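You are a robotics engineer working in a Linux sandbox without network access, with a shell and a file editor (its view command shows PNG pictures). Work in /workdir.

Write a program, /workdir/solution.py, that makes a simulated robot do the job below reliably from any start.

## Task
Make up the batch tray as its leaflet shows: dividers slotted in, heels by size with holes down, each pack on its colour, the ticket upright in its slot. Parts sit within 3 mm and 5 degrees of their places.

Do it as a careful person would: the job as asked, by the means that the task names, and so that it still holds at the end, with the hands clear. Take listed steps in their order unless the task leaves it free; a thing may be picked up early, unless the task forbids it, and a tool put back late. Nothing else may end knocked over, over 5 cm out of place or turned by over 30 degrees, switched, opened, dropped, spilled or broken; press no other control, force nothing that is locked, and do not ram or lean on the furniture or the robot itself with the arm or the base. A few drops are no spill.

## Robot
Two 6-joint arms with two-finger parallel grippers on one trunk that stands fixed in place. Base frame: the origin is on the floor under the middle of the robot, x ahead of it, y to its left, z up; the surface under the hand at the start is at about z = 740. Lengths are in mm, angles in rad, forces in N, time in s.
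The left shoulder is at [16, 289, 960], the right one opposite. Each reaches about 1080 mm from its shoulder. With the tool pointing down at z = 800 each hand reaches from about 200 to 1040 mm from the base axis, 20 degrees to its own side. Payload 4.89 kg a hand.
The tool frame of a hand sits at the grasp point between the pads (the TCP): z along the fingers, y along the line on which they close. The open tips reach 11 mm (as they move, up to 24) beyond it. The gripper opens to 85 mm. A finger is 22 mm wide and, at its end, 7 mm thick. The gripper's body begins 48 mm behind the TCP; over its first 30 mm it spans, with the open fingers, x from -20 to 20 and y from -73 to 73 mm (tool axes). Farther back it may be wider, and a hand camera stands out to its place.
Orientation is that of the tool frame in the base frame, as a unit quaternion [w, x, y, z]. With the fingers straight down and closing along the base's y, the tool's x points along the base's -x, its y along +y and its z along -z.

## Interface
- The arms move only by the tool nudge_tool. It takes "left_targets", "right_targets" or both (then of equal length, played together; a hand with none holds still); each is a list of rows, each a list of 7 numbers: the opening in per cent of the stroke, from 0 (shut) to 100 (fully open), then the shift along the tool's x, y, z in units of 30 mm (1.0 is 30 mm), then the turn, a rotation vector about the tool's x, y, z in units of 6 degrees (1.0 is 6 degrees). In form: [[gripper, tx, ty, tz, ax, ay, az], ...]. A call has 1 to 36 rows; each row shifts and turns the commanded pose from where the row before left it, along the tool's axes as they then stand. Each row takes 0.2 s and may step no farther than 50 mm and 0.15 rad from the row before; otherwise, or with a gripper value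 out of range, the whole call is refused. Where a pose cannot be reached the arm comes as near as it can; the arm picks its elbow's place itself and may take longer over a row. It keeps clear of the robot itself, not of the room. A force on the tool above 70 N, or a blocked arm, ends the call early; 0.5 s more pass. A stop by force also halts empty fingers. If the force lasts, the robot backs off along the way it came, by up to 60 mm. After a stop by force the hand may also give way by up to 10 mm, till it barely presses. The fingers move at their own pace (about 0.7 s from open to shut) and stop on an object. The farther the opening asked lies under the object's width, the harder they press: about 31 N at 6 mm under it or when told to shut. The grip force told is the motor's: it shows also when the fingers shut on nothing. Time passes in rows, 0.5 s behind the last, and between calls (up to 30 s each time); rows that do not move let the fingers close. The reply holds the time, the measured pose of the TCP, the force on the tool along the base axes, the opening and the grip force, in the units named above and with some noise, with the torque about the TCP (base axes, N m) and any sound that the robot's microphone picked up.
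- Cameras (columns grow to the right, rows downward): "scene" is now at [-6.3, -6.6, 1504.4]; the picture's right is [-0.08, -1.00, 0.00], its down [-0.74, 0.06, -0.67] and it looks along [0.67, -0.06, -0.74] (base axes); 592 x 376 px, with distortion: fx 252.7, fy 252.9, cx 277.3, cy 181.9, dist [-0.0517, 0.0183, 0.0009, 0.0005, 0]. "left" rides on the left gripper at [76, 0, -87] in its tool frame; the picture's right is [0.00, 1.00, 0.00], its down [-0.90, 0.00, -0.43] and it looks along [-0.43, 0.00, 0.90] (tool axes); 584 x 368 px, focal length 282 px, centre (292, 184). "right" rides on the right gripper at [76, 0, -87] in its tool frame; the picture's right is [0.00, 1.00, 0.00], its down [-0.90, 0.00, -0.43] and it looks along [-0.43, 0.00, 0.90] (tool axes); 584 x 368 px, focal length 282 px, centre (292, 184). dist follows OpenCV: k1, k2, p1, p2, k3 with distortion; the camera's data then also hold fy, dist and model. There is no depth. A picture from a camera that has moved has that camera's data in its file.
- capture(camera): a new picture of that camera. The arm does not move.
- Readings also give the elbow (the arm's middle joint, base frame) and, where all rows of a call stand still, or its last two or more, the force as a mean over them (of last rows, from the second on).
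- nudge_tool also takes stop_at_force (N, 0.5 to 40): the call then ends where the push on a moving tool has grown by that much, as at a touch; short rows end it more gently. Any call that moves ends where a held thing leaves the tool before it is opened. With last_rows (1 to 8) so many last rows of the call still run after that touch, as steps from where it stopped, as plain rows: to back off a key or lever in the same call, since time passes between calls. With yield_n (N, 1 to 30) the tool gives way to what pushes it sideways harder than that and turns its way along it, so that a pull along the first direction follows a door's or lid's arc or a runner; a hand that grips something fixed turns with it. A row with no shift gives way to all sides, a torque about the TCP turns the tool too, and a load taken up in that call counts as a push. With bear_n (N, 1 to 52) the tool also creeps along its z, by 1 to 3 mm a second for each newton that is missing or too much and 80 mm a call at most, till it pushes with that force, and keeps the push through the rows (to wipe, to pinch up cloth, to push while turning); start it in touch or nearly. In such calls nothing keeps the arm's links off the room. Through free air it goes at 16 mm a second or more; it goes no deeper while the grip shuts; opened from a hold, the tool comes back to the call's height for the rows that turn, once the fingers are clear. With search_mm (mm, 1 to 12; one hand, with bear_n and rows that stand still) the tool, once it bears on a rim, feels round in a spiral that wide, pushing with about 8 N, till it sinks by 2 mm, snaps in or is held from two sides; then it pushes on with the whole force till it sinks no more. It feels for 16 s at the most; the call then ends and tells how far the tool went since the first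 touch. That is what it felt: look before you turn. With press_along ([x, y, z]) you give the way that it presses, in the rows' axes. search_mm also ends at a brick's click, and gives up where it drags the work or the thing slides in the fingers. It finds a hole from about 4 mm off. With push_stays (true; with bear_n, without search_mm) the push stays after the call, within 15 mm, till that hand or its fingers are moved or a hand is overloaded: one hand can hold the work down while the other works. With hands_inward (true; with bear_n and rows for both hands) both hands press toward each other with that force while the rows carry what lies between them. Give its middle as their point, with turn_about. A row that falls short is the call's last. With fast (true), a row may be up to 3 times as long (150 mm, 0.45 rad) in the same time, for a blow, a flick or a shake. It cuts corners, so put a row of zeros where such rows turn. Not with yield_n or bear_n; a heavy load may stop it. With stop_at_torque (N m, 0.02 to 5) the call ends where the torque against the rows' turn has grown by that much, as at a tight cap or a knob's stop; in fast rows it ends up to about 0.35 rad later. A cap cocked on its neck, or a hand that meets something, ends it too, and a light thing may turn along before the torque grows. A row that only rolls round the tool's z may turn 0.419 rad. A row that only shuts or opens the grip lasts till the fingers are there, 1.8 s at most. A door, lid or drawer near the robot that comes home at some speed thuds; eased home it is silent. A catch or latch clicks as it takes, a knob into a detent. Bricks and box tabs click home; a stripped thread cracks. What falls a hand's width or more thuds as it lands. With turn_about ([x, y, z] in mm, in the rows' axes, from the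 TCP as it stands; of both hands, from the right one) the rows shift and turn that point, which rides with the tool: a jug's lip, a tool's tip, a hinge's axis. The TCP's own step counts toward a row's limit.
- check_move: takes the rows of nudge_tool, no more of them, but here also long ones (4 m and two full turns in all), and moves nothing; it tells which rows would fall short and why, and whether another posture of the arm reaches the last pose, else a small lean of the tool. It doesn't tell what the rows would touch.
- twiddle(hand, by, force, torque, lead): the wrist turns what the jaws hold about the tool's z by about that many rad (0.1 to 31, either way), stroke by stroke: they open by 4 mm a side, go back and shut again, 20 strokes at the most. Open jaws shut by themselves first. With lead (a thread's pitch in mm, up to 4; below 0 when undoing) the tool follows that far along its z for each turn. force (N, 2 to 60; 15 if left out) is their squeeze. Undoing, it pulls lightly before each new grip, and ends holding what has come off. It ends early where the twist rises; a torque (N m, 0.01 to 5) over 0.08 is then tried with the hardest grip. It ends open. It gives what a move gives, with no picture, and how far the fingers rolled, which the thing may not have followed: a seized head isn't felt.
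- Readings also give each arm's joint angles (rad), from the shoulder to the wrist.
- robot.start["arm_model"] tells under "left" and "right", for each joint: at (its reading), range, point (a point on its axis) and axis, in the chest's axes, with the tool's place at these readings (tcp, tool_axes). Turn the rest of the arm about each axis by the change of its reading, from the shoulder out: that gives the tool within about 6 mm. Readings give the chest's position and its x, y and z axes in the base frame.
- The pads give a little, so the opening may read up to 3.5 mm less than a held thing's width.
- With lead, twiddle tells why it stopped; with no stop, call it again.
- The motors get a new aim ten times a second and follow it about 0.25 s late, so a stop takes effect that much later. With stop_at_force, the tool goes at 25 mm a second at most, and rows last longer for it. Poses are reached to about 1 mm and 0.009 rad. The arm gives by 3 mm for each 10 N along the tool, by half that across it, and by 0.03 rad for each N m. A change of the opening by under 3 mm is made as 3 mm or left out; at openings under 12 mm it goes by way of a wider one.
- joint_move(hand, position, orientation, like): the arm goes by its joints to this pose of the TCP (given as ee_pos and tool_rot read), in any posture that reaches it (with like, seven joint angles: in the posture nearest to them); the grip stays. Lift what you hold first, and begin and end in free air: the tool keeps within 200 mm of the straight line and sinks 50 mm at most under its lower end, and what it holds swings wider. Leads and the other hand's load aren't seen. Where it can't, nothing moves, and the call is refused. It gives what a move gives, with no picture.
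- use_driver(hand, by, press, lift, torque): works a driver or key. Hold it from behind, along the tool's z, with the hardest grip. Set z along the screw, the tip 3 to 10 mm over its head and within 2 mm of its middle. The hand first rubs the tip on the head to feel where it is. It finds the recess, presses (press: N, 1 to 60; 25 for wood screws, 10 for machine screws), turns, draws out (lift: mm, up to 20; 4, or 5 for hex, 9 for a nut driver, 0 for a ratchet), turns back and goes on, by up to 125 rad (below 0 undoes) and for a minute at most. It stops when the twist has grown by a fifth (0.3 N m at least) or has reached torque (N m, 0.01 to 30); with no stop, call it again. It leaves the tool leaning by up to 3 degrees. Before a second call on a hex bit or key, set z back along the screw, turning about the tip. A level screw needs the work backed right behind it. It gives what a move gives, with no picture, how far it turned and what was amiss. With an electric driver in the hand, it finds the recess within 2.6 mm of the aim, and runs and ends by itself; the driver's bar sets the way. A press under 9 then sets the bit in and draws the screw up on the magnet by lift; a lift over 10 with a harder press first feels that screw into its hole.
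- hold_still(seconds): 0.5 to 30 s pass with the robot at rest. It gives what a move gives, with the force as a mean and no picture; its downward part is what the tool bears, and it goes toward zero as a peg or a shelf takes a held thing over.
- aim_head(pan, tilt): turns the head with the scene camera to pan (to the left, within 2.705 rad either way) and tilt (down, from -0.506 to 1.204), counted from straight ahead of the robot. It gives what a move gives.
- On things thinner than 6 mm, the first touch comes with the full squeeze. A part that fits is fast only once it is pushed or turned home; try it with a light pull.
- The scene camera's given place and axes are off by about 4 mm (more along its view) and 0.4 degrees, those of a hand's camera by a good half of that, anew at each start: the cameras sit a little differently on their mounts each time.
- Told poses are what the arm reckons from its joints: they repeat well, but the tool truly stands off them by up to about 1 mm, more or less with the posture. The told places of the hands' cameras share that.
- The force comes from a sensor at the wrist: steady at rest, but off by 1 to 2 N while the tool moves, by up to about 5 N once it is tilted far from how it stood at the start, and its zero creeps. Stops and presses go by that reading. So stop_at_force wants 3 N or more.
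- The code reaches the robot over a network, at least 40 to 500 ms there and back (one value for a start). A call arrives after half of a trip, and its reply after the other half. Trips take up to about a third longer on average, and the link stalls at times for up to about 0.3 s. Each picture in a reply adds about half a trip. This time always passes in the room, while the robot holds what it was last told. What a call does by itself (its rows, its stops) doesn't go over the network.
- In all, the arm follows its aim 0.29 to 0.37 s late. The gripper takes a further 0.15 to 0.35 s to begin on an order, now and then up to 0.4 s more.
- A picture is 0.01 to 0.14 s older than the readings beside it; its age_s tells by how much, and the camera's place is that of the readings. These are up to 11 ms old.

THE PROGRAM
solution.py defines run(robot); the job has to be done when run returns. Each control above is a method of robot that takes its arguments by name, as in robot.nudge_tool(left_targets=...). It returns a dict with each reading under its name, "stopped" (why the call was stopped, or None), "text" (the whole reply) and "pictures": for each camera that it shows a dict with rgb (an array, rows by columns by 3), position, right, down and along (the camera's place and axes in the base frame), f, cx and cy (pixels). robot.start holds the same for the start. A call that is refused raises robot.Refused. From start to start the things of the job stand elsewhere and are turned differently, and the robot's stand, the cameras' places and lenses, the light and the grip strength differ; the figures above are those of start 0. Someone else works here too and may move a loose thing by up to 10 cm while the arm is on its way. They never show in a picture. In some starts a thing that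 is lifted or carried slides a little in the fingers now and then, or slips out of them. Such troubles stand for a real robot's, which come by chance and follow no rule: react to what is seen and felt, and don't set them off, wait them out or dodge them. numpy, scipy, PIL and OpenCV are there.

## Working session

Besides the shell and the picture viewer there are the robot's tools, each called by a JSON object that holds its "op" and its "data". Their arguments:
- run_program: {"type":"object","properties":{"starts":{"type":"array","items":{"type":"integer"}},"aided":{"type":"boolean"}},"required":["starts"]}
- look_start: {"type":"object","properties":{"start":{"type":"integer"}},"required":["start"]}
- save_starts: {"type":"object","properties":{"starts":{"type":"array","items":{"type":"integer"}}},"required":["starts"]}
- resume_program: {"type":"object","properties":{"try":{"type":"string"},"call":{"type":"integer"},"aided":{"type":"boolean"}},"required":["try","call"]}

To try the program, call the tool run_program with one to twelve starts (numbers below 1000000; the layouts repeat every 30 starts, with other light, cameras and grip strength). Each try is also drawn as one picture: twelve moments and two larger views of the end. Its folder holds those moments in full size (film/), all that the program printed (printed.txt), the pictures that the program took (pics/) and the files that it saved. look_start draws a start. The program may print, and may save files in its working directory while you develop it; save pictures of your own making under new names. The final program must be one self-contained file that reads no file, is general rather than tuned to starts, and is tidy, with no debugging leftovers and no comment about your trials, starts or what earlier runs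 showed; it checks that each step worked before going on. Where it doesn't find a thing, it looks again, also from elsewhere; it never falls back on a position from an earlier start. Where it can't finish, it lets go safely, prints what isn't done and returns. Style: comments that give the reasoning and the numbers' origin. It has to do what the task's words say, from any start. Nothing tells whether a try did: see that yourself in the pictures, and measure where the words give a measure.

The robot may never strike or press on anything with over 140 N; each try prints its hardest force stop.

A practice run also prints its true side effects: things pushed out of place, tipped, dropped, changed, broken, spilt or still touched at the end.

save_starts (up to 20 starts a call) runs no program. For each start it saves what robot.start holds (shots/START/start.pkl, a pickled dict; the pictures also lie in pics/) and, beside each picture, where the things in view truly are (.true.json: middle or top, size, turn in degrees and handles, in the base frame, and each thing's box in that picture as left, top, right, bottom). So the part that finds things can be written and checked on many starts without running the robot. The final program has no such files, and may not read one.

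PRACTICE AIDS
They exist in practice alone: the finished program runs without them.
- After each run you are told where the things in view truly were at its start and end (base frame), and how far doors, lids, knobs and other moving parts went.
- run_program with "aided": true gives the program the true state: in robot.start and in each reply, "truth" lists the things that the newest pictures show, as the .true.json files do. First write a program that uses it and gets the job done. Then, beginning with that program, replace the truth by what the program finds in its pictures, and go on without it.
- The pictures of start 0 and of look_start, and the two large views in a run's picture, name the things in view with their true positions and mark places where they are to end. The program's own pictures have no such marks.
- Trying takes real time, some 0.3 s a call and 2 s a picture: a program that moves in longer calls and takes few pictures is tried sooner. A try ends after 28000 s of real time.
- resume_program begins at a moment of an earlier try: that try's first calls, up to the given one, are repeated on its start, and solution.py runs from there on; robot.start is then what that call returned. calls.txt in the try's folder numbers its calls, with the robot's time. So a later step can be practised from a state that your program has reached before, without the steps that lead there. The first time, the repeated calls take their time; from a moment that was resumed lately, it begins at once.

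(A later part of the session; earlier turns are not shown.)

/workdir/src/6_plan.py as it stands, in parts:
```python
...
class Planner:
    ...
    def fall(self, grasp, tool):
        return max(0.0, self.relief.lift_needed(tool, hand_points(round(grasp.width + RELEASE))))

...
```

{"op": "run_program", "data": {"starts": [100,101,102,103,104,105,106,107,108,109,110,111]}}

```text
start 100: the program ran to its end; ended at 576 s after 276 calls; force stops 0; side effects: none; picture: runs/015_start100/film.png
truly, at the start (base frame, mm): wooden batch tray middle [707.0, -60.0, 754.0], turned -90.0 degrees; small bare heel middle [662.0, -510.0, 748.0], turned 43.0 degrees; small bare heel middle [716.0, 385.0, 748.0], turned -166.0 degrees; banded pack of grey covers middle [533.0, -215.0, 751.0], turned -91.0 degrees; medium bare heel middle [627.0, 329.0, 749.0], turned -57.0 degrees; medium bare heel middle [567.0, -395.0, 749.0], turned 11.0 degrees; banded pack of white covers middle [917.0, -323.0, 751.0], turned -37.0 degrees; large bare heel middle [853.0, -454.0, 751.0], turned 22.0 degrees; large bare heel middle [772.0, 299.0, 751.0], turned 0.0 degrees; banded pack of red covers middle [691.0, -325.0, 751.0], turned 113.0 degrees; long divider middle [748.0, 234.0, 757.0], turned 4.0 degrees; short divider middle [753.0, 174.0, 757.0], turned 4.0 degrees; long divider middle [750.0, 204.0, 757.0], turned 4.0 degrees; short divider middle [755.0, 144.0, 757.0], turned 4.0 degrees; yellow batch ticket middle [881.0, 37.0, 775.0], turned -105.0 degrees; divider rack middle [751.0, 189.0, 747.0], turned -86.0 degrees
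truly, at the end (base frame, mm): wooden batch tray middle [706.0, -60.0, 754.0], turned -89.0 degrees; small bare heel middle [621.0, -25.0, 754.0], turned -90.0 degrees; small bare heel middle [620.0, 57.0, 754.0], turned -90.0 degrees; banded pack of grey covers middle [621.0, -142.0, 757.0], turned -88.0 degrees; medium bare heel middle [698.0, 59.0, 756.0], turned -90.0 degrees; medium bare heel middle [698.0, -23.0, 756.0], turned -89.0 degrees; banded pack of white covers middle [699.0, -142.0, 757.0], turned -90.0 degrees; large bare heel middle [777.0, -23.0, 757.0], turned -88.0 degrees; large bare heel middle [776.0, 60.0, 757.0], turned -89.0 degrees; banded pack of red covers middle [778.0, -139.0, 757.0], turned -89.0 degrees; long divider middle [738.0, -59.0, 757.0], turned -89.0 degrees; short divider middle [698.0, 19.0, 757.0], turned 0.0 degrees; long divider middle [660.0, -60.0, 757.0], turned -89.0 degrees; short divider middle [699.0, -64.0, 757.0], turned 1.0 degrees; yellow batch ticket middle [832.0, -140.0, 779.0], turned -89.0 degrees; feed plate middle [660.0, -610.0, 761.0], turned 0.0 degrees
Trying again, as there is no room for the fingers at the grey pack.
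The tray is made up, and every part was seen in its place.

start 101: the program ran to its end; ended at 767 s after 401 calls; force stops 0; side effects: none; picture: runs/015_start101/film.png
truly, at the start (base frame, mm): wooden batch tray middle [644.0, 65.0, 754.0], turned -90.0 degrees; small bare heel middle [518.0, -321.0, 748.0], turned -115.0 degrees; small bare heel middle [807.0, 414.0, 748.0], turned 22.0 degrees; banded pack of grey covers middle [553.0, -193.0, 751.0], turned 38.0 degrees; medium bare heel middle [573.0, 463.0, 749.0], turned 12.0 degrees; medium bare heel middle [524.0, -418.0, 749.0], turned -53.0 degrees; banded pack of white covers middle [870.0, -255.0, 751.0], turned 103.0 degrees; large bare heel middle [807.0, -398.0, 751.0], turned 40.0 degrees; large bare heel middle [666.0, 448.0, 751.0], turned 40.0 degrees; banded pack of red covers middle [713.0, -210.0, 751.0], turned -77.0 degrees; long divider middle [655.0, 350.0, 757.0], turned 0.0 degrees; short divider middle [655.0, 290.0, 757.0], turned 0.0 degrees; long divider middle [655.0, 320.0, 757.0], turned 0.0 degrees; short divider middle [655.0, 260.0, 757.0], turned 0.0 degrees; yellow batch ticket middle [826.0, 112.0, 775.0], turned -74.0 degrees; divider rack middle [655.0, 305.0, 747.0], turned -90.0 degrees
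truly, at the end (base frame, mm): wooden batch tray middle [644.0, 69.0, 754.0], turned -89.0 degrees; small bare heel middle [558.0, 105.0, 754.0], turned -89.0 degrees; small bare heel middle [558.0, 187.0, 754.0], turned -89.0 degrees; banded pack of grey covers middle [560.0, -14.0, 757.0], turned -89.0 degrees; medium bare heel middle [635.0, 187.0, 756.0], turned -90.0 degrees; medium bare heel middle [637.0, 105.0, 756.0], turned -91.0 degrees; banded pack of white covers middle [638.0, -12.0, 757.0], turned -88.0 degrees; large bare heel middle [714.0, 107.0, 757.0], turned -90.0 degrees; large bare heel middle [714.0, 188.0, 757.0], turned -88.0 degrees; banded pack of red covers middle [715.0, -17.0, 757.0], turned -94.0 degrees; long divider middle [676.0, 69.0, 757.0], turned -89.0 degrees; short divider middle [636.0, 146.0, 757.0], turned 1.0 degrees; long divider middle [598.0, 68.0, 757.0], turned -89.0 degrees; short divider middle [637.0, 65.0, 757.0], turned 1.0 degrees; yellow batch ticket middle [770.0, -13.0, 779.0], turned -89.0 degrees; star nut middle [513.0, -650.0, 749.0], turned -90.0 degrees
The ticket did not go in and is put aside.
Stopped, as the last inspection keeps finding parts out of place. Not done: red pack.

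start 102: the program ran to its end; ended at 663 s after 292 calls; force stops 0; side effects: none; picture: runs/015_start102/film.png
truly, at the start (base frame, mm): wooden batch tray middle [692.0, 11.0, 754.0], turned -89.0 degrees; small bare heel middle [551.0, -490.0, 748.0], turned -26.0 degrees; small bare heel middle [867.0, 406.0, 748.0], turned -167.0 degrees; banded pack of grey covers middle [577.0, -370.0, 751.0], turned -94.0 degrees; medium bare heel middle [579.0, 417.0, 749.0], turned -51.0 degrees; medium bare heel middle [671.0, -474.0, 749.0], turned -143.0 degrees; banded pack of white covers middle [752.0, -200.0, 751.0], turned -179.0 degrees; large bare heel middle [802.0, -429.0, 751.0], turned 24.0 degrees; large bare heel middle [672.0, 419.0, 751.0], turned -49.0 degrees; banded pack of red covers middle [682.0, -322.0, 751.0], turned -70.0 degrees; long divider middle [697.0, 313.0, 757.0], turned 2.0 degrees; short divider middle [699.0, 253.0, 757.0], turned 2.0 degrees; long divider middle [698.0, 283.0, 757.0], turned 2.0 degrees; short divider middle [700.0, 223.0, 757.0], turned 2.0 degrees; yellow batch ticket middle [864.0, 165.0, 775.0], turned -86.0 degrees; feed plate middle [660.0, -560.0, 761.0], turned 0.0 degrees
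truly, at the end (base frame, mm): wooden batch tray middle [694.0, 13.0, 754.0], turned -89.0 degrees; small bare heel middle [609.0, 48.0, 754.0], turned -89.0 degrees; small bare heel middle [607.0, 130.0, 754.0], turned -89.0 degrees; banded pack of grey covers middle [611.0, -69.0, 757.0], turned -89.0 degrees; medium bare heel middle [684.0, 131.0, 756.0], turned -87.0 degrees; medium bare heel middle [686.0, 49.0, 756.0], turned -88.0 degrees; banded pack of white covers middle [688.0, -68.0, 757.0], turned -90.0 degrees; large bare heel middle [765.0, 51.0, 757.0], turned -91.0 degrees; large bare heel middle [764.0, 134.0, 757.0], turned -89.0 degrees; banded pack of red covers middle [767.0, -68.0, 757.0], turned -89.0 degrees; long divider middle [726.0, 14.0, 757.0], turned -89.0 degrees; short divider middle [686.0, 91.0, 757.0], turned 1.0 degrees; long divider middle [649.0, 12.0, 757.0], turned -89.0 degrees; short divider middle [687.0, 9.0, 757.0], turned 1.0 degrees; yellow batch ticket middle [820.0, -67.0, 779.0], turned -89.0 degrees; feed plate middle [660.0, -560.0, 761.0], turned 0.0 degrees
Trying again, as the part has left the fingers.
The tray is made up, and every part was seen in its place.

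start 103: the program ran to its end; ended at 640 s after 280 calls; force stops 0; side effects: none; picture: runs/015_start103/film.png
truly, at the start (base frame, mm): wooden batch tray middle [633.0, -43.0, 754.0], turned -94.0 degrees; small bare heel middle [585.0, -507.0, 748.0], turned 161.0 degrees; small bare heel middle [705.0, 340.0, 748.0], turned -87.0 degrees; banded pack of grey covers middle [545.0, -312.0, 751.0], turned -98.0 degrees; medium bare heel middle [500.0, 307.0, 749.0], turned 118.0 degrees; medium bare heel middle [704.0, -500.0, 749.0], turned -140.0 degrees; banded pack of white covers middle [883.0, -317.0, 751.0], turned 149.0 degrees; large bare heel middle [831.0, -424.0, 751.0], turned 22.0 degrees; large bare heel middle [593.0, 311.0, 751.0], turned -157.0 degrees; banded pack of red covers middle [667.0, -343.0, 751.0], turned -106.0 degrees; long divider middle [655.0, 250.0, 757.0], turned 0.0 degrees; short divider middle [655.0, 190.0, 757.0], turned 0.0 degrees; long divider middle [655.0, 220.0, 757.0], turned 0.0 degrees; short divider middle [655.0, 160.0, 757.0], turned 0.0 degrees; yellow batch ticket middle [824.0, 11.0, 775.0], turned -87.0 degrees; divider rack middle [655.0, 205.0, 747.0], turned -90.0 degrees
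truly, at the end (base frame, mm): wooden batch tray middle [633.0, -42.0, 754.0], turned -93.0 degrees; small bare heel middle [549.0, 1.0, 754.0], turned -93.0 degrees; small bare heel middle [554.0, 82.0, 754.0], turned -94.0 degrees; banded pack of grey covers middle [542.0, -118.0, 757.0], turned -93.0 degrees; medium bare heel middle [632.0, 77.0, 756.0], turned -92.0 degrees; medium bare heel middle [628.0, -5.0, 756.0], turned -93.0 degrees; banded pack of white covers middle [621.0, -124.0, 757.0], turned -93.0 degrees; large bare heel middle [705.0, -10.0, 757.0], turned -94.0 degrees; large bare heel middle [711.0, 72.0, 757.0], turned -93.0 degrees; banded pack of red covers middle [700.0, -128.0, 757.0], turned -94.0 degrees; long divider middle [665.0, -43.0, 757.0], turned -93.0 degrees; short divider middle [630.0, 37.0, 757.0], turned -4.0 degrees; long divider middle [586.0, -39.0, 757.0], turned -93.0 degrees; short divider middle [625.0, -45.0, 757.0], turned -3.0 degrees; yellow batch ticket middle [753.0, -131.0, 779.0], turned 86.0 degrees; address label middle [703.0, 485.0, 815.0], turned -90.0 degrees
Trying again, as the fingers did not get hold of the medium heel.
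The tray is made up, and every part was seen in its place.

start 104: the program ran to its end; ended at 640 s after 277 calls; force stops 0; side effects: none; picture: runs/015_start104/film.png
truly, at the start (base frame, mm): wooden batch tray middle [639.0, 44.0, 754.0], turned -89.0 degrees; small bare heel middle [506.0, -213.0, 748.0], turned -112.0 degrees; small bare heel middle [739.0, 471.0, 748.0], turned 69.0 degrees; banded pack of grey covers middle [830.0, -181.0, 751.0], turned 95.0 degrees; medium bare heel middle [520.0, 492.0, 749.0], turned 78.0 degrees; medium bare heel middle [585.0, -368.0, 749.0], turned -160.0 degrees; banded pack of white covers middle [734.0, -260.0, 751.0], turned -94.0 degrees; large bare heel middle [800.0, -379.0, 751.0], turned 170.0 degrees; large bare heel middle [646.0, 476.0, 751.0], turned -17.0 degrees; banded pack of red covers middle [620.0, -218.0, 751.0], turned -133.0 degrees; long divider middle [724.0, 361.0, 757.0], turned 6.0 degrees; short divider middle [730.0, 302.0, 757.0], turned 6.0 degrees; long divider middle [727.0, 331.0, 757.0], turned 6.0 degrees; short divider middle [733.0, 272.0, 757.0], turned 6.0 degrees; yellow batch ticket middle [855.0, 53.0, 775.0], turned -68.0 degrees; feed plate middle [610.0, -510.0, 761.0], turned 0.0 degrees
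truly, at the end (base frame, mm): wooden batch tray middle [641.0, 46.0, 754.0], turned -88.0 degrees; small bare heel middle [554.0, 81.0, 754.0], turned -88.0 degrees; small bare heel middle [552.0, 162.0, 754.0], turned -88.0 degrees; banded pack of grey covers middle [558.0, -37.0, 757.0], turned -89.0 degrees; medium bare heel middle [630.0, 164.0, 756.0], turned -89.0 degrees; medium bare heel middle [633.0, 83.0, 756.0], turned -88.0 degrees; banded pack of white covers middle [637.0, -37.0, 757.0], turned -88.0 degrees; large bare heel middle [708.0, 167.0, 757.0], turned -89.0 degrees; large bare heel middle [711.0, 84.0, 757.0], turned -88.0 degrees; banded pack of red covers middle [714.0, -34.0, 757.0], turned -89.0 degrees; long divider middle [673.0, 47.0, 757.0], turned -88.0 degrees; short divider middle [631.0, 124.0, 757.0], turned 2.0 degrees; long divider middle [594.0, 45.0, 757.0], turned -88.0 degrees; short divider middle [634.0, 41.0, 757.0], turned 2.0 degrees; yellow batch ticket middle [768.0, -33.0, 779.0], turned -89.0 degrees; star nut middle [513.0, -650.0, 749.0], turned -90.0 degrees
The tray is made up, and every part was seen in its place.

start 105: the program ran to its end; ended at 627 s after 258 calls; force stops 0; side effects: none; picture: runs/015_start105/film.png
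truly, at the start (base frame, mm): wooden batch tray middle [717.0, -66.0, 754.0], turned -80.0 degrees; small bare heel middle [604.0, -464.0, 748.0], turned 86.0 degrees; small bare heel middle [925.0, 359.0, 748.0], turned 95.0 degrees; banded pack of grey covers middle [665.0, -379.0, 751.0], turned 177.0 degrees; medium bare heel middle [605.0, 241.0, 749.0], turned 89.0 degrees; medium bare heel middle [677.0, -513.0, 749.0], turned -49.0 degrees; banded pack of white covers middle [1006.0, -334.0, 751.0], turned -30.0 degrees; large bare heel middle [863.0, -510.0, 751.0], turned -104.0 degrees; large bare heel middle [718.0, 403.0, 751.0], turned 147.0 degrees; banded pack of red covers middle [801.0, -374.0, 751.0], turned 67.0 degrees; long divider middle [816.0, 242.0, 757.0], turned -2.0 degrees; short divider middle [814.0, 182.0, 757.0], turned -2.0 degrees; long divider middle [815.0, 212.0, 757.0], turned -2.0 degrees; short divider middle [813.0, 152.0, 757.0], turned -2.0 degrees; yellow batch ticket middle [929.0, 5.0, 775.0], turned -88.0 degrees; feed plate middle [710.0, -610.0, 761.0], turned 0.0 degrees
truly, at the end (base frame, mm): wooden batch tray middle [718.0, -64.0, 754.0], turned -79.0 degrees; small bare heel middle [626.0, -44.0, 754.0], turned -79.0 degrees; small bare heel middle [611.0, 37.0, 754.0], turned -79.0 degrees; banded pack of grey covers middle [648.0, -161.0, 757.0], turned -79.0 degrees; medium bare heel middle [688.0, 50.0, 756.0], turned -78.0 degrees; medium bare heel middle [703.0, -30.0, 756.0], turned -79.0 degrees; banded pack of white covers middle [727.0, -147.0, 757.0], turned -79.0 degrees; large bare heel middle [765.0, 65.0, 757.0], turned -76.0 degrees; large bare heel middle [780.0, -15.0, 757.0], turned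 -77.0 degrees; banded pack of red covers middle [803.0, -130.0, 757.0], turned -80.0 degrees; long divider middle [749.0, -58.0, 757.0], turned -79.0 degrees; short divider middle [696.0, 11.0, 757.0], turned 11.0 degrees; long divider middle [672.0, -73.0, 757.0], turned -79.0 degrees; short divider middle [712.0, -70.0, 757.0], turned 11.0 degrees; yellow batch ticket middle [857.0, -121.0, 779.0], turned 101.0 degrees; feed plate middle [710.0, -610.0, 761.0], turned 0.0 degrees
The tray is made up, and every part was seen in its place.

start 106: the program ran to its end; ended at 687 s after 352 calls; force stops 0; side effects: none; picture: runs/015_start106/film.png
truly, at the start (base frame, mm): wooden batch tray middle [698.0, -10.0, 754.0], turned -88.0 degrees; small bare heel middle [603.0, -430.0, 748.0], turned 54.0 degrees; small bare heel middle [717.0, 412.0, 748.0], turned 2.0 degrees; banded pack of grey covers middle [578.0, -296.0, 751.0], turned -120.0 degrees; medium bare heel middle [566.0, 418.0, 749.0], turned -113.0 degrees; medium bare heel middle [797.0, -364.0, 749.0], turned -45.0 degrees; banded pack of white covers middle [843.0, -264.0, 751.0], turned -158.0 degrees; large bare heel middle [900.0, -369.0, 751.0], turned 73.0 degrees; large bare heel middle [671.0, 488.0, 751.0], turned -113.0 degrees; banded pack of red covers middle [698.0, -301.0, 751.0], turned -82.0 degrees; long divider middle [749.0, 300.0, 757.0], turned 5.0 degrees; short divider middle [754.0, 240.0, 757.0], turned 5.0 degrees; long divider middle [751.0, 270.0, 757.0], turned 5.0 degrees; short divider middle [756.0, 210.0, 757.0], turned 5.0 degrees; yellow batch ticket middle [885.0, 55.0, 775.0], turned -81.0 degrees; divider rack middle [752.0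, 255.0, 747.0], turned -85.0 degrees
truly, at the end (base frame, mm): wooden batch tray middle [699.0, -8.0, 754.0], turned -87.0 degrees; small bare heel middle [613.0, 25.0, 754.0], turned -87.0 degrees; small bare heel middle [608.0, 107.0, 754.0], turned -87.0 degrees; banded pack of grey covers middle [620.0, -93.0, 757.0], turned -87.0 degrees; medium bare heel middle [686.0, 109.0, 756.0], turned -87.0 degrees; medium bare heel middle [690.0, 28.0, 756.0], turned -87.0 degrees; banded pack of white covers middle [695.0, -90.0, 757.0], turned -88.0 degrees; large bare heel middle [764.0, 113.0, 757.0], turned -87.0 degrees; large bare heel middle [769.0, 32.0, 757.0], turned -87.0 degrees; banded pack of red covers middle [775.0, -85.0, 757.0], turned -89.0 degrees; long divider middle [731.0, -7.0, 757.0], turned -87.0 degrees; short divider middle [688.0, 69.0, 757.0], turned 3.0 degrees; long divider middle [653.0, -10.0, 757.0], turned -87.0 degrees; short divider middle [692.0, -12.0, 757.0], turned 3.0 degrees; yellow batch ticket middle [828.0, -84.0, 779.0], turned -87.0 degrees; feed plate middle [660.0, -560.0, 761.0], turned 0.0 degrees
The short divider did not go in and is put aside.
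The tray is made up, and every part was seen in its place.

start 107: the program ran to its end; ended at 702 s after 303 calls; force stops 0; side effects: none; picture: runs/015_start107/film.png
truly, at the start (base frame, mm): wooden batch tray middle [673.0, 78.0, 754.0], turned 1.0 degrees; small bare heel middle [639.0, -435.0, 748.0], turned 94.0 degrees; small bare heel middle [876.0, 414.0, 748.0], turned -65.0 degrees; banded pack of grey covers middle [570.0, -260.0, 751.0], turned -19.0 degrees; medium bare heel middle [542.0, 484.0, 749.0], turned 146.0 degrees; medium bare heel middle [693.0, -363.0, 749.0], turned 23.0 degrees; banded pack of white covers middle [905.0, -179.0, 751.0], turned -163.0 degrees; large bare heel middle [864.0, -314.0, 751.0], turned -72.0 degrees; large bare heel middle [669.0, 478.0, 751.0], turned -141.0 degrees; banded pack of red covers middle [704.0, -154.0, 751.0], turned -74.0 degrees; long divider middle [688.0, 341.0, 757.0], turned -2.0 degrees; short divider middle [686.0, 281.0, 757.0], turned -2.0 degrees; long divider middle [687.0, 311.0, 757.0], turned -2.0 degrees; short divider middle [686.0, 251.0, 757.0], turned -2.0 degrees; yellow batch ticket middle [880.0, 140.0, 775.0], turned -90.0 degrees; divider rack middle [687.0, 296.0, 747.0], turned -92.0 degrees
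truly, at the end (base frame, mm): wooden batch tray middle [669.0, 78.0, 754.0], turned 2.0 degrees; small bare heel middle [553.0, -10.0, 754.0], turned 2.0 degrees; small bare heel middle [635.0, -8.0, 754.0], turned 2.0 degrees; banded pack of grey covers middle [753.0, -5.0, 757.0], turned 3.0 degrees; medium bare heel middle [552.0, 67.0, 756.0], turned 4.0 degrees; medium bare heel middle [634.0, 69.0, 756.0], turned -1.0 degrees; banded pack of white covers middle [752.0, 74.0, 757.0], turned 2.0 degrees; large bare heel middle [631.0, 148.0, 757.0], turned 2.0 degrees; large bare heel middle [548.0, 146.0, 757.0], turned 2.0 degrees; banded pack of red covers middle [748.0, 152.0, 757.0], turned 1.0 degrees; long divider middle [669.0, 110.0, 757.0], turned 2.0 degrees; short divider middle [592.0, 69.0, 757.0], turned -88.0 degrees; long divider middle [671.0, 32.0, 757.0], turned 2.0 degrees; short divider middle [674.0, 71.0, 757.0], turned -88.0 degrees; yellow batch ticket middle [748.0, 205.0, 779.0], turned 2.0 degrees; star nut middle [563.0, -650.0, 749.0], turned -90.0 degrees
The long divider did not go in and is put aside.
The tray is made up, and every part was seen in its place.

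start 108: the program ran to its end; ended at 972 s after 431 calls; force stops 0; side effects: none; picture: runs/015_start108/film.png
truly, at the start (base frame, mm): wooden batch tray middle [697.0, -7.0, 754.0], turned -90.0 degrees; small bare heel middle [701.0, -356.0, 748.0], turned 88.0 degrees; small bare heel middle [780.0, 410.0, 748.0], turned -174.0 degrees; banded pack of grey covers middle [607.0, -261.0, 751.0], turned 23.0 degrees; medium bare heel middle [597.0, 439.0, 749.0], turned -140.0 degrees; medium bare heel middle [715.0, -456.0, 749.0], turned 150.0 degrees; banded pack of white covers middle [778.0, -271.0, 751.0], turned -104.0 degrees; large bare heel middle [941.0, -396.0, 751.0], turned 111.0 degrees; large bare heel middle [689.0, 432.0, 751.0], turned -156.0 degrees; banded pack of red covers middle [968.0, -244.0, 751.0], turned 69.0 degrees; long divider middle [712.0, 347.0, 757.0], turned -2.0 degrees; short divider middle [710.0, 287.0, 757.0], turned -2.0 degrees; long divider middle [711.0, 317.0, 757.0], turned -2.0 degrees; short divider middle [708.0, 257.0, 757.0], turned -2.0 degrees; yellow batch ticket middle [885.0, 74.0, 775.0], turned -89.0 degrees; divider rack middle [710.0, 302.0, 747.0], turned -92.0 degrees
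truly, at the end (base frame, mm): wooden batch tray middle [694.0, -4.0, 754.0], turned -89.0 degrees; small bare heel middle [608.0, 31.0, 754.0], turned -89.0 degrees; small bare heel middle [607.0, 113.0, 754.0], turned -89.0 degrees; banded pack of grey covers middle [607.0, -261.0, 751.0], turned 23.0 degrees; medium bare heel middle [684.0, 115.0, 756.0], turned -92.0 degrees; medium bare heel middle [686.0, 32.0, 756.0], turned -90.0 degrees; banded pack of white covers middle [778.0, -271.0, 751.0], turned -104.0 degrees; large bare heel middle [764.0, 34.0, 757.0], turned -89.0 degrees; large bare heel middle [763.0, 115.0, 757.0], turned -90.0 degrees; banded pack of red covers middle [766.0, -79.0, 767.0], turned -90.0 degrees; long divider middle [726.0, -4.0, 757.0], turned -89.0 degrees; short divider middle [686.0, 73.0, 757.0], turned 1.0 degrees; long divider middle [648.0, -5.0, 757.0], turned -89.0 degrees; short divider middle [687.0, -8.0, 757.0], turned 1.0 degrees; yellow batch ticket middle [885.0, 74.0, 775.0], turned -89.0 degrees; feed plate middle [660.0, -560.0, 761.0], turned 0.0 degrees
Trying again, as the part has left the fingers.
Trying again, as the fingers did not get hold of the small heel.
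Trying again, as the red pack is not where it should be.
Trying again, as the red pack is not where it should be.
Trying again, as the red pack is not where it should be.
Trying again, as the red pack is not where it should be.
Trying again, as the red pack is not where it should be.
Trying again, as the red pack is not where it should be.
Trying again, as the red pack is not where it should be.
Trying again, as the red pack is not where it should be.
Trying again, as there is no room for the fingers at the red pack.
Trying again, as the red pack is not where it should be.
Stopped, as the red pack would not go into its place. Not done: red pack, white pack, grey pack, ticket.

start 109: the program ran to its end; ended at 752 s after 314 calls; force stops 0; side effects: none; picture: runs/015_start109/film.png
truly, at the start (base frame, mm): wooden batch tray middle [778.0, 46.0, 754.0], turned -100.0 degrees; small bare heel middle [684.0, -342.0, 748.0], turned 15.0 degrees; small bare heel middle [1005.0, 426.0, 748.0], turned 47.0 degrees; banded pack of grey covers middle [753.0, -228.0, 751.0], turned -8.0 degrees; medium bare heel middle [676.0, 467.0, 749.0], turned -99.0 degrees; medium bare heel middle [824.0, -322.0, 749.0], turned 74.0 degrees; banded pack of white covers middle [989.0, -33.0, 751.0], turned -94.0 degrees; large bare heel middle [898.0, -210.0, 751.0], turned 66.0 degrees; large bare heel middle [756.0, 439.0, 751.0], turned -157.0 degrees; banded pack of red covers middle [959.0, -346.0, 751.0], turned 7.0 degrees; long divider middle [805.0, 350.0, 757.0], turned 0.0 degrees; short divider middle [805.0, 290.0, 757.0], turned 0.0 degrees; long divider middle [805.0, 320.0, 757.0], turned 0.0 degrees; short divider middle [805.0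, 260.0, 757.0], turned 0.0 degrees; yellow batch ticket middle [992.0, 174.0, 775.0], turned -100.0 degrees; feed plate middle [760.0, -510.0, 761.0], turned 0.0 degrees
truly, at the end (base frame, mm): wooden batch tray middle [777.0, 47.0, 754.0], turned -100.0 degrees; small bare heel middle [699.0, 100.0, 754.0], turned -100.0 degrees; small bare heel middle [713.0, 179.0, 754.0], turned -100.0 degrees; banded pack of grey covers middle [679.0, -18.0, 757.0], turned -100.0 degrees; medium bare heel middle [791.0, 164.0, 756.0], turned -100.0 degrees; medium bare heel middle [776.0, 84.0, 756.0], turned -101.0 degrees; banded pack of white covers middle [754.0, -32.0, 757.0], turned -101.0 degrees; large bare heel middle [853.0, 70.0, 757.0], turned -100.0 degrees; large bare heel middle [869.0, 151.0, 757.0], turned -100.0 degrees; banded pack of red covers middle [832.0, -46.0, 757.0], turned -101.0 degrees; long divider middle [808.0, 42.0, 757.0], turned -100.0 degrees; short divider middle [784.0, 125.0, 757.0], turned -10.0 degrees; long divider middle [732.0, 55.0, 757.0], turned -100.0 degrees; short divider middle [769.0, 45.0, 757.0], turned -10.0 degrees; yellow batch ticket middle [885.0, -56.0, 779.0], turned -100.0 degrees; star nut middle [663.0, -650.0, 749.0], turned -90.0 degrees
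The tray is made up, and every part was seen in its place.

start 110: the program ran to its end; ended at 1142 s after 494 calls; force stops 0; side effects: none; picture: runs/015_start110/film.png
truly, at the start (base frame, mm): wooden batch tray middle [585.0, 12.0, 754.0], turned -90.0 degrees; small bare heel middle [475.0, -489.0, 748.0], turned 168.0 degrees; small bare heel middle [655.0, 384.0, 748.0], turned -177.0 degrees; banded pack of grey covers middle [532.0, -333.0, 751.0], turned -63.0 degrees; medium bare heel middle [469.0, 415.0, 749.0], turned -154.0 degrees; medium bare heel middle [712.0, -410.0, 749.0], turned -74.0 degrees; banded pack of white covers middle [799.0, -291.0, 751.0], turned 176.0 degrees; large bare heel middle [820.0, -400.0, 751.0], turned -139.0 degrees; large bare heel middle [570.0, 476.0, 751.0], turned -86.0 degrees; banded pack of red covers middle [650.0, -255.0, 751.0], turned 104.0 degrees; long divider middle [579.0, 321.0, 757.0], turned -5.0 degrees; short divider middle [574.0, 261.0, 757.0], turned -5.0 degrees; long divider middle [577.0, 291.0, 757.0], turned -5.0 degrees; short divider middle [571.0, 231.0, 757.0], turned -5.0 degrees; yellow batch ticket middle [794.0, 150.0, 775.0], turned -56.0 degrees; bridge bar middle [720.0, -525.0, 745.0], turned -88.0 degrees
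truly, at the end (base frame, mm): wooden batch tray middle [584.0, 14.0, 754.0], turned -90.0 degrees; small bare heel middle [499.0, 51.0, 754.0], turned -89.0 degrees; small bare heel middle [498.0, 132.0, 754.0], turned -89.0 degrees; banded pack of grey covers middle [499.0, -68.0, 757.0], turned -89.0 degrees; medium bare heel middle [576.0, 132.0, 756.0], turned -89.0 degrees; medium bare heel middle [576.0, 51.0, 756.0], turned -90.0 degrees; banded pack of white covers middle [578.0, -68.0, 757.0], turned -90.0 degrees; large bare heel middle [655.0, 51.0, 757.0], turned -91.0 degrees; large bare heel middle [654.0, 132.0, 757.0], turned -91.0 degrees; banded pack of red covers middle [653.0, -80.0, 767.0], turned -90.0 degrees; long divider middle [615.0, 14.0, 757.0], turned -90.0 degrees; short divider middle [576.0, 92.0, 757.0], turned 0.0 degrees; long divider middle [538.0, 14.0, 757.0], turned -90.0 degrees; short divider middle [577.0, 10.0, 757.0], turned 0.0 degrees; yellow batch ticket middle [709.0, -67.0, 779.0], turned -89.0 degrees; address label middle [653.0, 535.0, 815.0], turned -90.0 degrees
Trying again, as the red pack is not where it should be.
Trying again, as the red pack is not where it should be.
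Trying again, as the red pack is not where it should be.
Trying again, as the red pack is not where it should be.
Trying again, as the red pack is not where it should be.
Trying again, as the red pack is not where it should be.
Trying again, as the red pack is not where it should be.
Trying again, as the red pack is not where it should be.
Trying again, as the red pack is not where it should be.
Stopped, as the red pack would not go into its place. Not done: red pack.

start 111: the program ran to its end; ended at 752 s after 354 calls; force stops 0; side effects: none; picture: runs/015_start111/film.png
truly, at the start (base frame, mm): wooden batch tray middle [777.0, 115.0, 754.0], turned -90.0 degrees; small bare heel middle [670.0, -368.0, 748.0], turned -94.0 degrees; banded pack of grey covers middle [697.0, -191.0, 751.0], turned -99.0 degrees; medium bare heel middle [666.0, 516.0, 749.0], turned 136.0 degrees; medium bare heel middle [811.0, -333.0, 749.0], turned -165.0 degrees; banded pack of white covers middle [964.0, -221.0, 751.0], turned 27.0 degrees; large bare heel middle [990.0, -328.0, 751.0], turned 40.0 degrees; large bare heel middle [776.0, 462.0, 751.0], turned 41.0 degrees; banded pack of red covers middle [821.0, -191.0, 751.0], turned -99.0 degrees; long divider middle [805.0, 400.0, 757.0], turned 0.0 degrees; short divider middle [805.0, 340.0, 757.0], turned 0.0 degrees; long divider middle [805.0, 370.0, 757.0], turned 0.0 degrees; short divider middle [805.0, 310.0, 757.0], turned 0.0 degrees; yellow batch ticket middle [951.0, 156.0, 775.0], turned -87.0 degrees; divider rack middle [805.0, 355.0, 747.0], turned -90.0 degrees; feed plate middle [760.0, -460.0, 761.0], turned 0.0 degrees
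truly, at the end (base frame, mm): wooden batch tray middle [776.0, 116.0, 754.0], turned -90.0 degrees; small bare heel middle [690.0, 152.0, 754.0], turned -90.0 degrees; small bare heel middle [690.0, 235.0, 754.0], turned -90.0 degrees; banded pack of grey covers middle [691.0, 34.0, 757.0], turned -89.0 degrees; medium bare heel middle [767.0, 233.0, 756.0], turned -90.0 degrees; medium bare heel middle [769.0, 152.0, 756.0], turned -88.0 degrees; banded pack of white covers middle [770.0, 33.0, 757.0], turned -91.0 degrees; large bare heel middle [846.0, 234.0, 757.0], turned -90.0 degrees; large bare heel middle [846.0, 153.0, 757.0], turned -90.0 degrees; banded pack of red covers middle [848.0, 34.0, 757.0], turned -89.0 degrees; long divider middle [807.0, 116.0, 757.0], turned -90.0 degrees; short divider middle [768.0, 193.0, 757.0], turned 0.0 degrees; long divider middle [730.0, 115.0, 757.0], turned -90.0 degrees; short divider middle [769.0, 111.0, 757.0], turned 0.0 degrees; yellow batch ticket middle [947.0, 156.0, 775.0], turned -86.0 degrees; star nut middle [663.0, -600.0, 749.0], turned -90.0 degrees
Trying again, as the part has left the fingers.
Stopped, as the ticket was not found. Not done: ticket.
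```

```bash
cd /workdir; cat > dev/s.sh <<'E'
#!/bin/bash
# summary without the plain one-shot successes
python3 /workdir/dev/sum.py $1 | cut -c1-${2:-240} | awk '!/^(long|short|large|medium|small|red|white|grey|ticket).*:( P-[lr] [0-9.]+\/[0-9.]+)( fall[0-9.]+ left[0-9.]+)?( \|  slide)? OK/' | grep -v '^ *$' | grep -v '>>END'
E
chmod +x dev/s.sh; dev/s.sh 015 | awk '!seen[$0]++' | head -90; sed -n '/^red pack/,$p' runs/015_start108/log.txt | head -42 | cut -c1-150
```

```text
== runs/015_start100
 [found ] |  P-l 5.1/0.0 OK 0.0 -0.3 -0.0
grey pack t=490: P-r 6.9/0.0 >>TROUBLE there is no room for the fingers at the grey pack
    |  P-r 18.3/14.0 OK -0.6 -1.5 2.0
 >>FINAL [] [0.6 0.1 0.3 0.2 0.5 1.4 0.7 1.1 1.1 1.4 1.9 1.  1.7 0.5]
== runs/015_start101
red pack t=374: P-r 7.4/0.0 fall1.3 left1.3 |  slide |  slide |  slide |  P-r 19.4/14.0 |  slide OK 0.4 -0.2 -2.0
white pack t=477: P-r 7.8/0.0 fall2.1 left0.9 |  slide |  slide |  slide OK -1.6 0.2 0.9
ticket t=573: P-l 21.4/15.3 [found ] |  P-l 21.4/15.3 OK 0.0 0.4 -0.2
 >>FINAL ['red pack'] [0.6 0.6 0.  0.2 1.7 0.6 0.5 1.6 1.1 0.8 4.4 1.8 0.8 1.4]
    |  slide OK 0.2 0.1 -1.8
 >>FINAL ['red pack', 'ticket'] [0.6 0.5 0.  0.2 1.7 0.6 0.7 1.7 1.2 0.8 4.4 1.8 0.9]
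    |  slide OK 0.5 0.1 -1.8
 [found ] OK 0.9 1.0 -0.1
 >>FINAL ['red pack'] [0.6 0.6 0.  0.2 1.8 0.6 0.6 1.7 1.2 0.7 4.2 1.8 0.9 1.5]
    >>FAILED the last inspection keeps finding parts out of place
== runs/015_start102
 [found ] |  P-l 4.6/0.0 OK -0.0 0.5 0.1
medium heel t=295: P-l 9.5/0.0 <#134>slip >>TROUBLE the part has left the fingers
    [found ] |  P-l 31.2/8.0 |  P-l 9.6/0.0 fall5.0 left0.6 OK 1.5 -0.9 1.8
medium heel t=382: P-r 33.9/9.3 |  P-r 9.8/0.0 fall4.6 left0.2 OK 0.5 -0.4 0.6
 >>FINAL [] [0.3 0.4 0.4 0.5 0.8 0.4 1.7 0.8 0.7 0.8 0.7 1.2 1.6 0.5]
== runs/015_start103
medium heel t=333: P-r 11.2/0.0 >>TROUBLE the fingers did not get hold of the medium heel
    [found ] |  P-r 10.2/0.0 fall5.3 left0.5 |  slide OK 1.1 0.6 0.2
 >>FINAL [] [0.7 0.4 0.1 0.4 1.4 0.8 0.6 1.5 0.2 0.7 2.  0.9 0.4 0.8]
== runs/015_start104
 >>FINAL [] [0.2 0.2 0.1 0.5 0.4 1.1 1.2 0.6 0.2 0.5 0.2 1.6 1.4 1.1]
== runs/015_start105
 >>FINAL [] [0.6 0.1 0.4 0.3 1.4 0.6 1.  0.9 0.5 0.2 0.9 1.4 1.3 1.7]
== runs/015_start106
short divider t=209: P-l 4.6/0.0 [found ] |  P-l 4.6/0.0 OK -0.0 0.3 0.0
 >>FINAL [] [0.  0.1 0.2 0.3 1.4 1.5 0.8 0.7 1.  0.9 2.2 0.8 2.1 1.4]
== runs/015_start107
 [found ] |  P-l 3.9/0.0 [found ] |  P-l 3.9/0.0 OK 0.0 0.2 0.0
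 >>FINAL [] [0.2 0.5 0.5 0.1 0.8 1.2 1.  1.4 0.9 0.2 1.5 1.4 0.6 0.3]
== runs/015_start108
long divider t=101: P-l 4.5/0.0 <#47>slip >>TROUBLE the part has left the fingers
    [found ] |  P-l 4.6/0.0 OK 0.0 0.5 0.1
large heel t=300: P-r 10.8/0.0 fall4.7 left1.1 |  slide |  slide OK -0.1 -0.2 1.1
small heel t=496: P-r 5.1/0.0 >>TROUBLE the fingers did not get hold of the small heel
    [found ] |  P-r 4.8/0.0 OK 0.3 -0.5 -0.2
red pack t=562: P-r 11.2/2.3 fall2.0 left0.5 >>TROUBLE the red pack is not where it should be
    [found ] |  P-r 20.5/14.0 >>TROUBLE the red pack is not where it should be
    [found ] |  P-r 20.4/14.0 >>TROUBLE the red pack is not where it should be
    [found ] |  P-r 17.5/10.3 >>TROUBLE there is no room for the fingers at the red pack
    |  P-r 20.4/14.0 >>TROUBLE the red pack is not where it should be
    [found ] >>FAILED the red pack would not go into its place
== runs/015_start109
 [found ] |  P-l 5.3/0.0 OK 0.0 0.0 -0.0
 >>FINAL ['ticket'] [0.3 0.5 0.  0.1 1.1 0.9 1.3 1.5 1.3 0.9 0.8 0.7 1. ]
    [found ] |  P-r 6.5/0.0 OK -0.7 0.8 0.1
 >>FINAL [] [0.3 0.5 0.  0.1 1.1 1.  1.5 1.4 1.4 0.8 0.7 0.7 0.9 1.4]
== runs/015_start110
 [found ] |  P-l 4.0/0.0 OK 0.0 0.6 0.1
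 >>FINAL ['red pack'] [0.2 0.5 0.1 0.4 1.6 1.3 0.8 0.4 0.4 0.3 3.9 1.1 0.5 0.9]
    |  slide OK 0.3 0.5 -1.1
 >>FINAL ['red pack'] [0.2 0.5 0.1 0.4 1.7 1.3 1.  0.3 0.7 0.3 4.  1.1 0.5 0.7]
    |  slide |  P-r 23.3/18.7 >>TROUBLE the red pack is not where it should be
    [found ] |  P-r 23.6/18.7 >>TROUBLE the red pack is not where it should be
    [found ] |  P-r 23.7/18.7 >>TROUBLE the red pack is not where it should be
== runs/015_start111
large heel t=206: P-r 28.2/2.3 fall0.0 left4.9 |  P-l 10.5/0.0 fall4.7 left1.6 |  slide OK 1.3 0.2 0.5
ticket t=598: P-l 19.3/12.7 <#296>slip >>TROUBLE the part has left the fingers
    >>FAILED the ticket was not found
red pack t=562.4 at [ 968.74 -243.87  740.      0.      0.     69.34] off [162.14 200.1   -6.     0.     0.   158.54]
  plan Plan right price 11.2 grasp 2.3 to [82. 78.  6.  0.]
  #250 picture right
  look 0.93 [-0.08  0.86 -0.1 ] 
  grip 35.9 of 38.0 opening 56 [-0.1, -0.9, 2.9]
  carry lifts [0 0 0 0 0 0 0 0 0 0 0 0 0 0 0 0 0 0 0 0 0 1 2 2 2 2 2 2 1]
  #256 picture right
  held 
  tray 0.99 [ 0.61 -0.84  0.09]
  down: fall 2.0 left 0.5
  #262 picture right
  look 0.21 [-1.17  1.33  1.02] 
TROUBLE the red pack is not where it should be
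  #264 picture right
  #266 picture right
  #268 picture right
  upright red pack 0.34 [775.41 -82.63 746.    -0.    -0.   -94.31]
  tumbled 0.87 [767.17 -79.63 756.76  -6.44  19.39 -88.09]
  found 
red pack t=603.6 at [767.17 -79.63 756.76  -6.44  19.39 -88.09] off [ -5.4    1.57  10.76 -16.43   8.39   0.18]
  plan Plan right price 20.5 grasp 14.0 to [82. 78.  6. -0.]
  #270 picture right
  look 0.96 [-0.38 -0.05  0.24] 
  tray 0.99 [-0.65  0.21 -0.04]
  grip 34.0 of 36.1 opening 42 [0.4, -1.3, -0.2]
  carry lifts [0 0 0 0]
  #276 picture right
  held 
  tray 0.98 [ 0.28 -0.23 -0.02]
  down: fall 0.0 left 0.6
  #282 picture right
  look 0.54 [-3.08  1.87  0.15] 
TROUBLE the red pack is not where it should be
  #284 picture right
  #286 picture right
  #288 picture right
  upright red pack 0.29 [ 735.68  -75.41  746.     -0.     -0.   -103.02]
  tumbled 0.9 [763.35 -79.5  756.58  -6.06  19.05 -88.6 ]
  found 
red pack t=647.8 at [763.35 -79.5  756.58  -6.06  19.05 -88.6 ] off [ -5.3   -2.15  10.58 -15.96   8.4   -0.24]
  plan Plan right price 20.4 grasp 14.0 to [82. 78.  6.  0.]
  #290 picture right
```

```bash
cd /workdir; cat dev/pic.py; n=$(grep -n 'FINAL' runs/015_start101/log.txt | head -1 | cut -d: -f1); sed -n "$((n-20)),$((n+12))p" runs/015_start101/log.txt | cut -c1-140; python3 dev/pic.py v/a.png 1.1 015_start108:262 015_start108:266 015_start108:270 015_start108:282
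```

```text
exec(open('/workdir/dev/lib.py').read())
# usage: pic.py out scale run:call run:call ...
out,sc=sys.argv[1],float(sys.argv[2]); ims=[]; cache={}
for a in sys.argv[3:]:
    r,k=a.split(':'); r=glob.glob(f'/workdir/runs/{r}')[0]
    V=cache.setdefault(r,None) or loadrun(r); cache[r]=V
    v=V[int(k)] if int(k)>0 else list(V.values())[int(k)]
    im=cv2.resize(np.ascontiguousarray(v.rgb[...,::-1]),None,fx=sc,fy=sc,interpolation=cv2.INTER_CUBIC)
    cv2.putText(im,a+' '+v.hand,(3,14),0,.5,(0,255,0),1); ims.append(im)
n=2 if len(ims)<=4 else 3
n=min(n,len(ims))
while len(ims)%n: ims.append(ims[0]*0)
cv2.imwrite(out,np.vstack([np.hstack(ims[i:i+n]) for i in range(0,len(ims),n)]))
  tray 0.98 [-0.49  0.25  0.14]
  DONE ticket [ 0.    0.41 -0.2 ]
  #354 picture left
  #356 picture left
  #358 picture left
  tray 0.97 [-0.02 -0.31 -0.06]
  look 0.9 [-0.    0.06 -0.02] 
  look 0.94 [-0.   -0.    0.05] 
  look 0.91 [-0.   -0.03 -0.02] 
  look 0.94 [-0.   -0.    0.02] 
  look 0.99 [-0.14  0.53  0.3 ] 
  look 0.97 [-0.02  0.59 -0.21] 
  look 0.89 [0.25 1.02 0.35] 
  look 0.99 [ 0.06  0.57 -0.16] 
  look 0.96 [-0.33  0.5  -0.86] 
  look 0.92 [0.02 0.63 0.76] 
  look 0.93 [ 3.96  0.4  -2.49] 
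  look 0.98 [-0.01  0.55 -0.04] 
  look 0.97 [-0.03 -0.05 -0.07] 
  look 0.61 [ 0.    1.01 -0.33] 
FINAL ['red pack'] [0.6 0.6 0.  0.2 1.7 0.6 0.5 1.6 1.1 0.8 4.4 1.8 0.8 1.4]
red pack t=685.2 at [715.48 -17.13 746.    -0.    -0.   -93.84] off [ 4.4   0.03  0.    0.    0.   -4.48]
  #361 picture right
  look 0.91 [ 0.4  -0.23 -0.13] 
  tray 0.98 [ 0.24 -0.23 -0.05]
  #364 t=698.6 stopped: stopped in row 10 (right hand): the force on the tool changed by as much as was asked; the commanded pose now lies o
  slide: left 3.2 [-0.42 -0.28  0.8   0.34 -0.12  0.32] [0.3, -3.3, 5.5]
  #369 picture right
  look 0.69 [ 0.36  0.07 -1.79] 
  tray 0.96 [ 0.13 -0.06  0.01]
  DONE red pack [ 0.24  0.11 -1.81]
  #372 picture left
  #374 picture left
```

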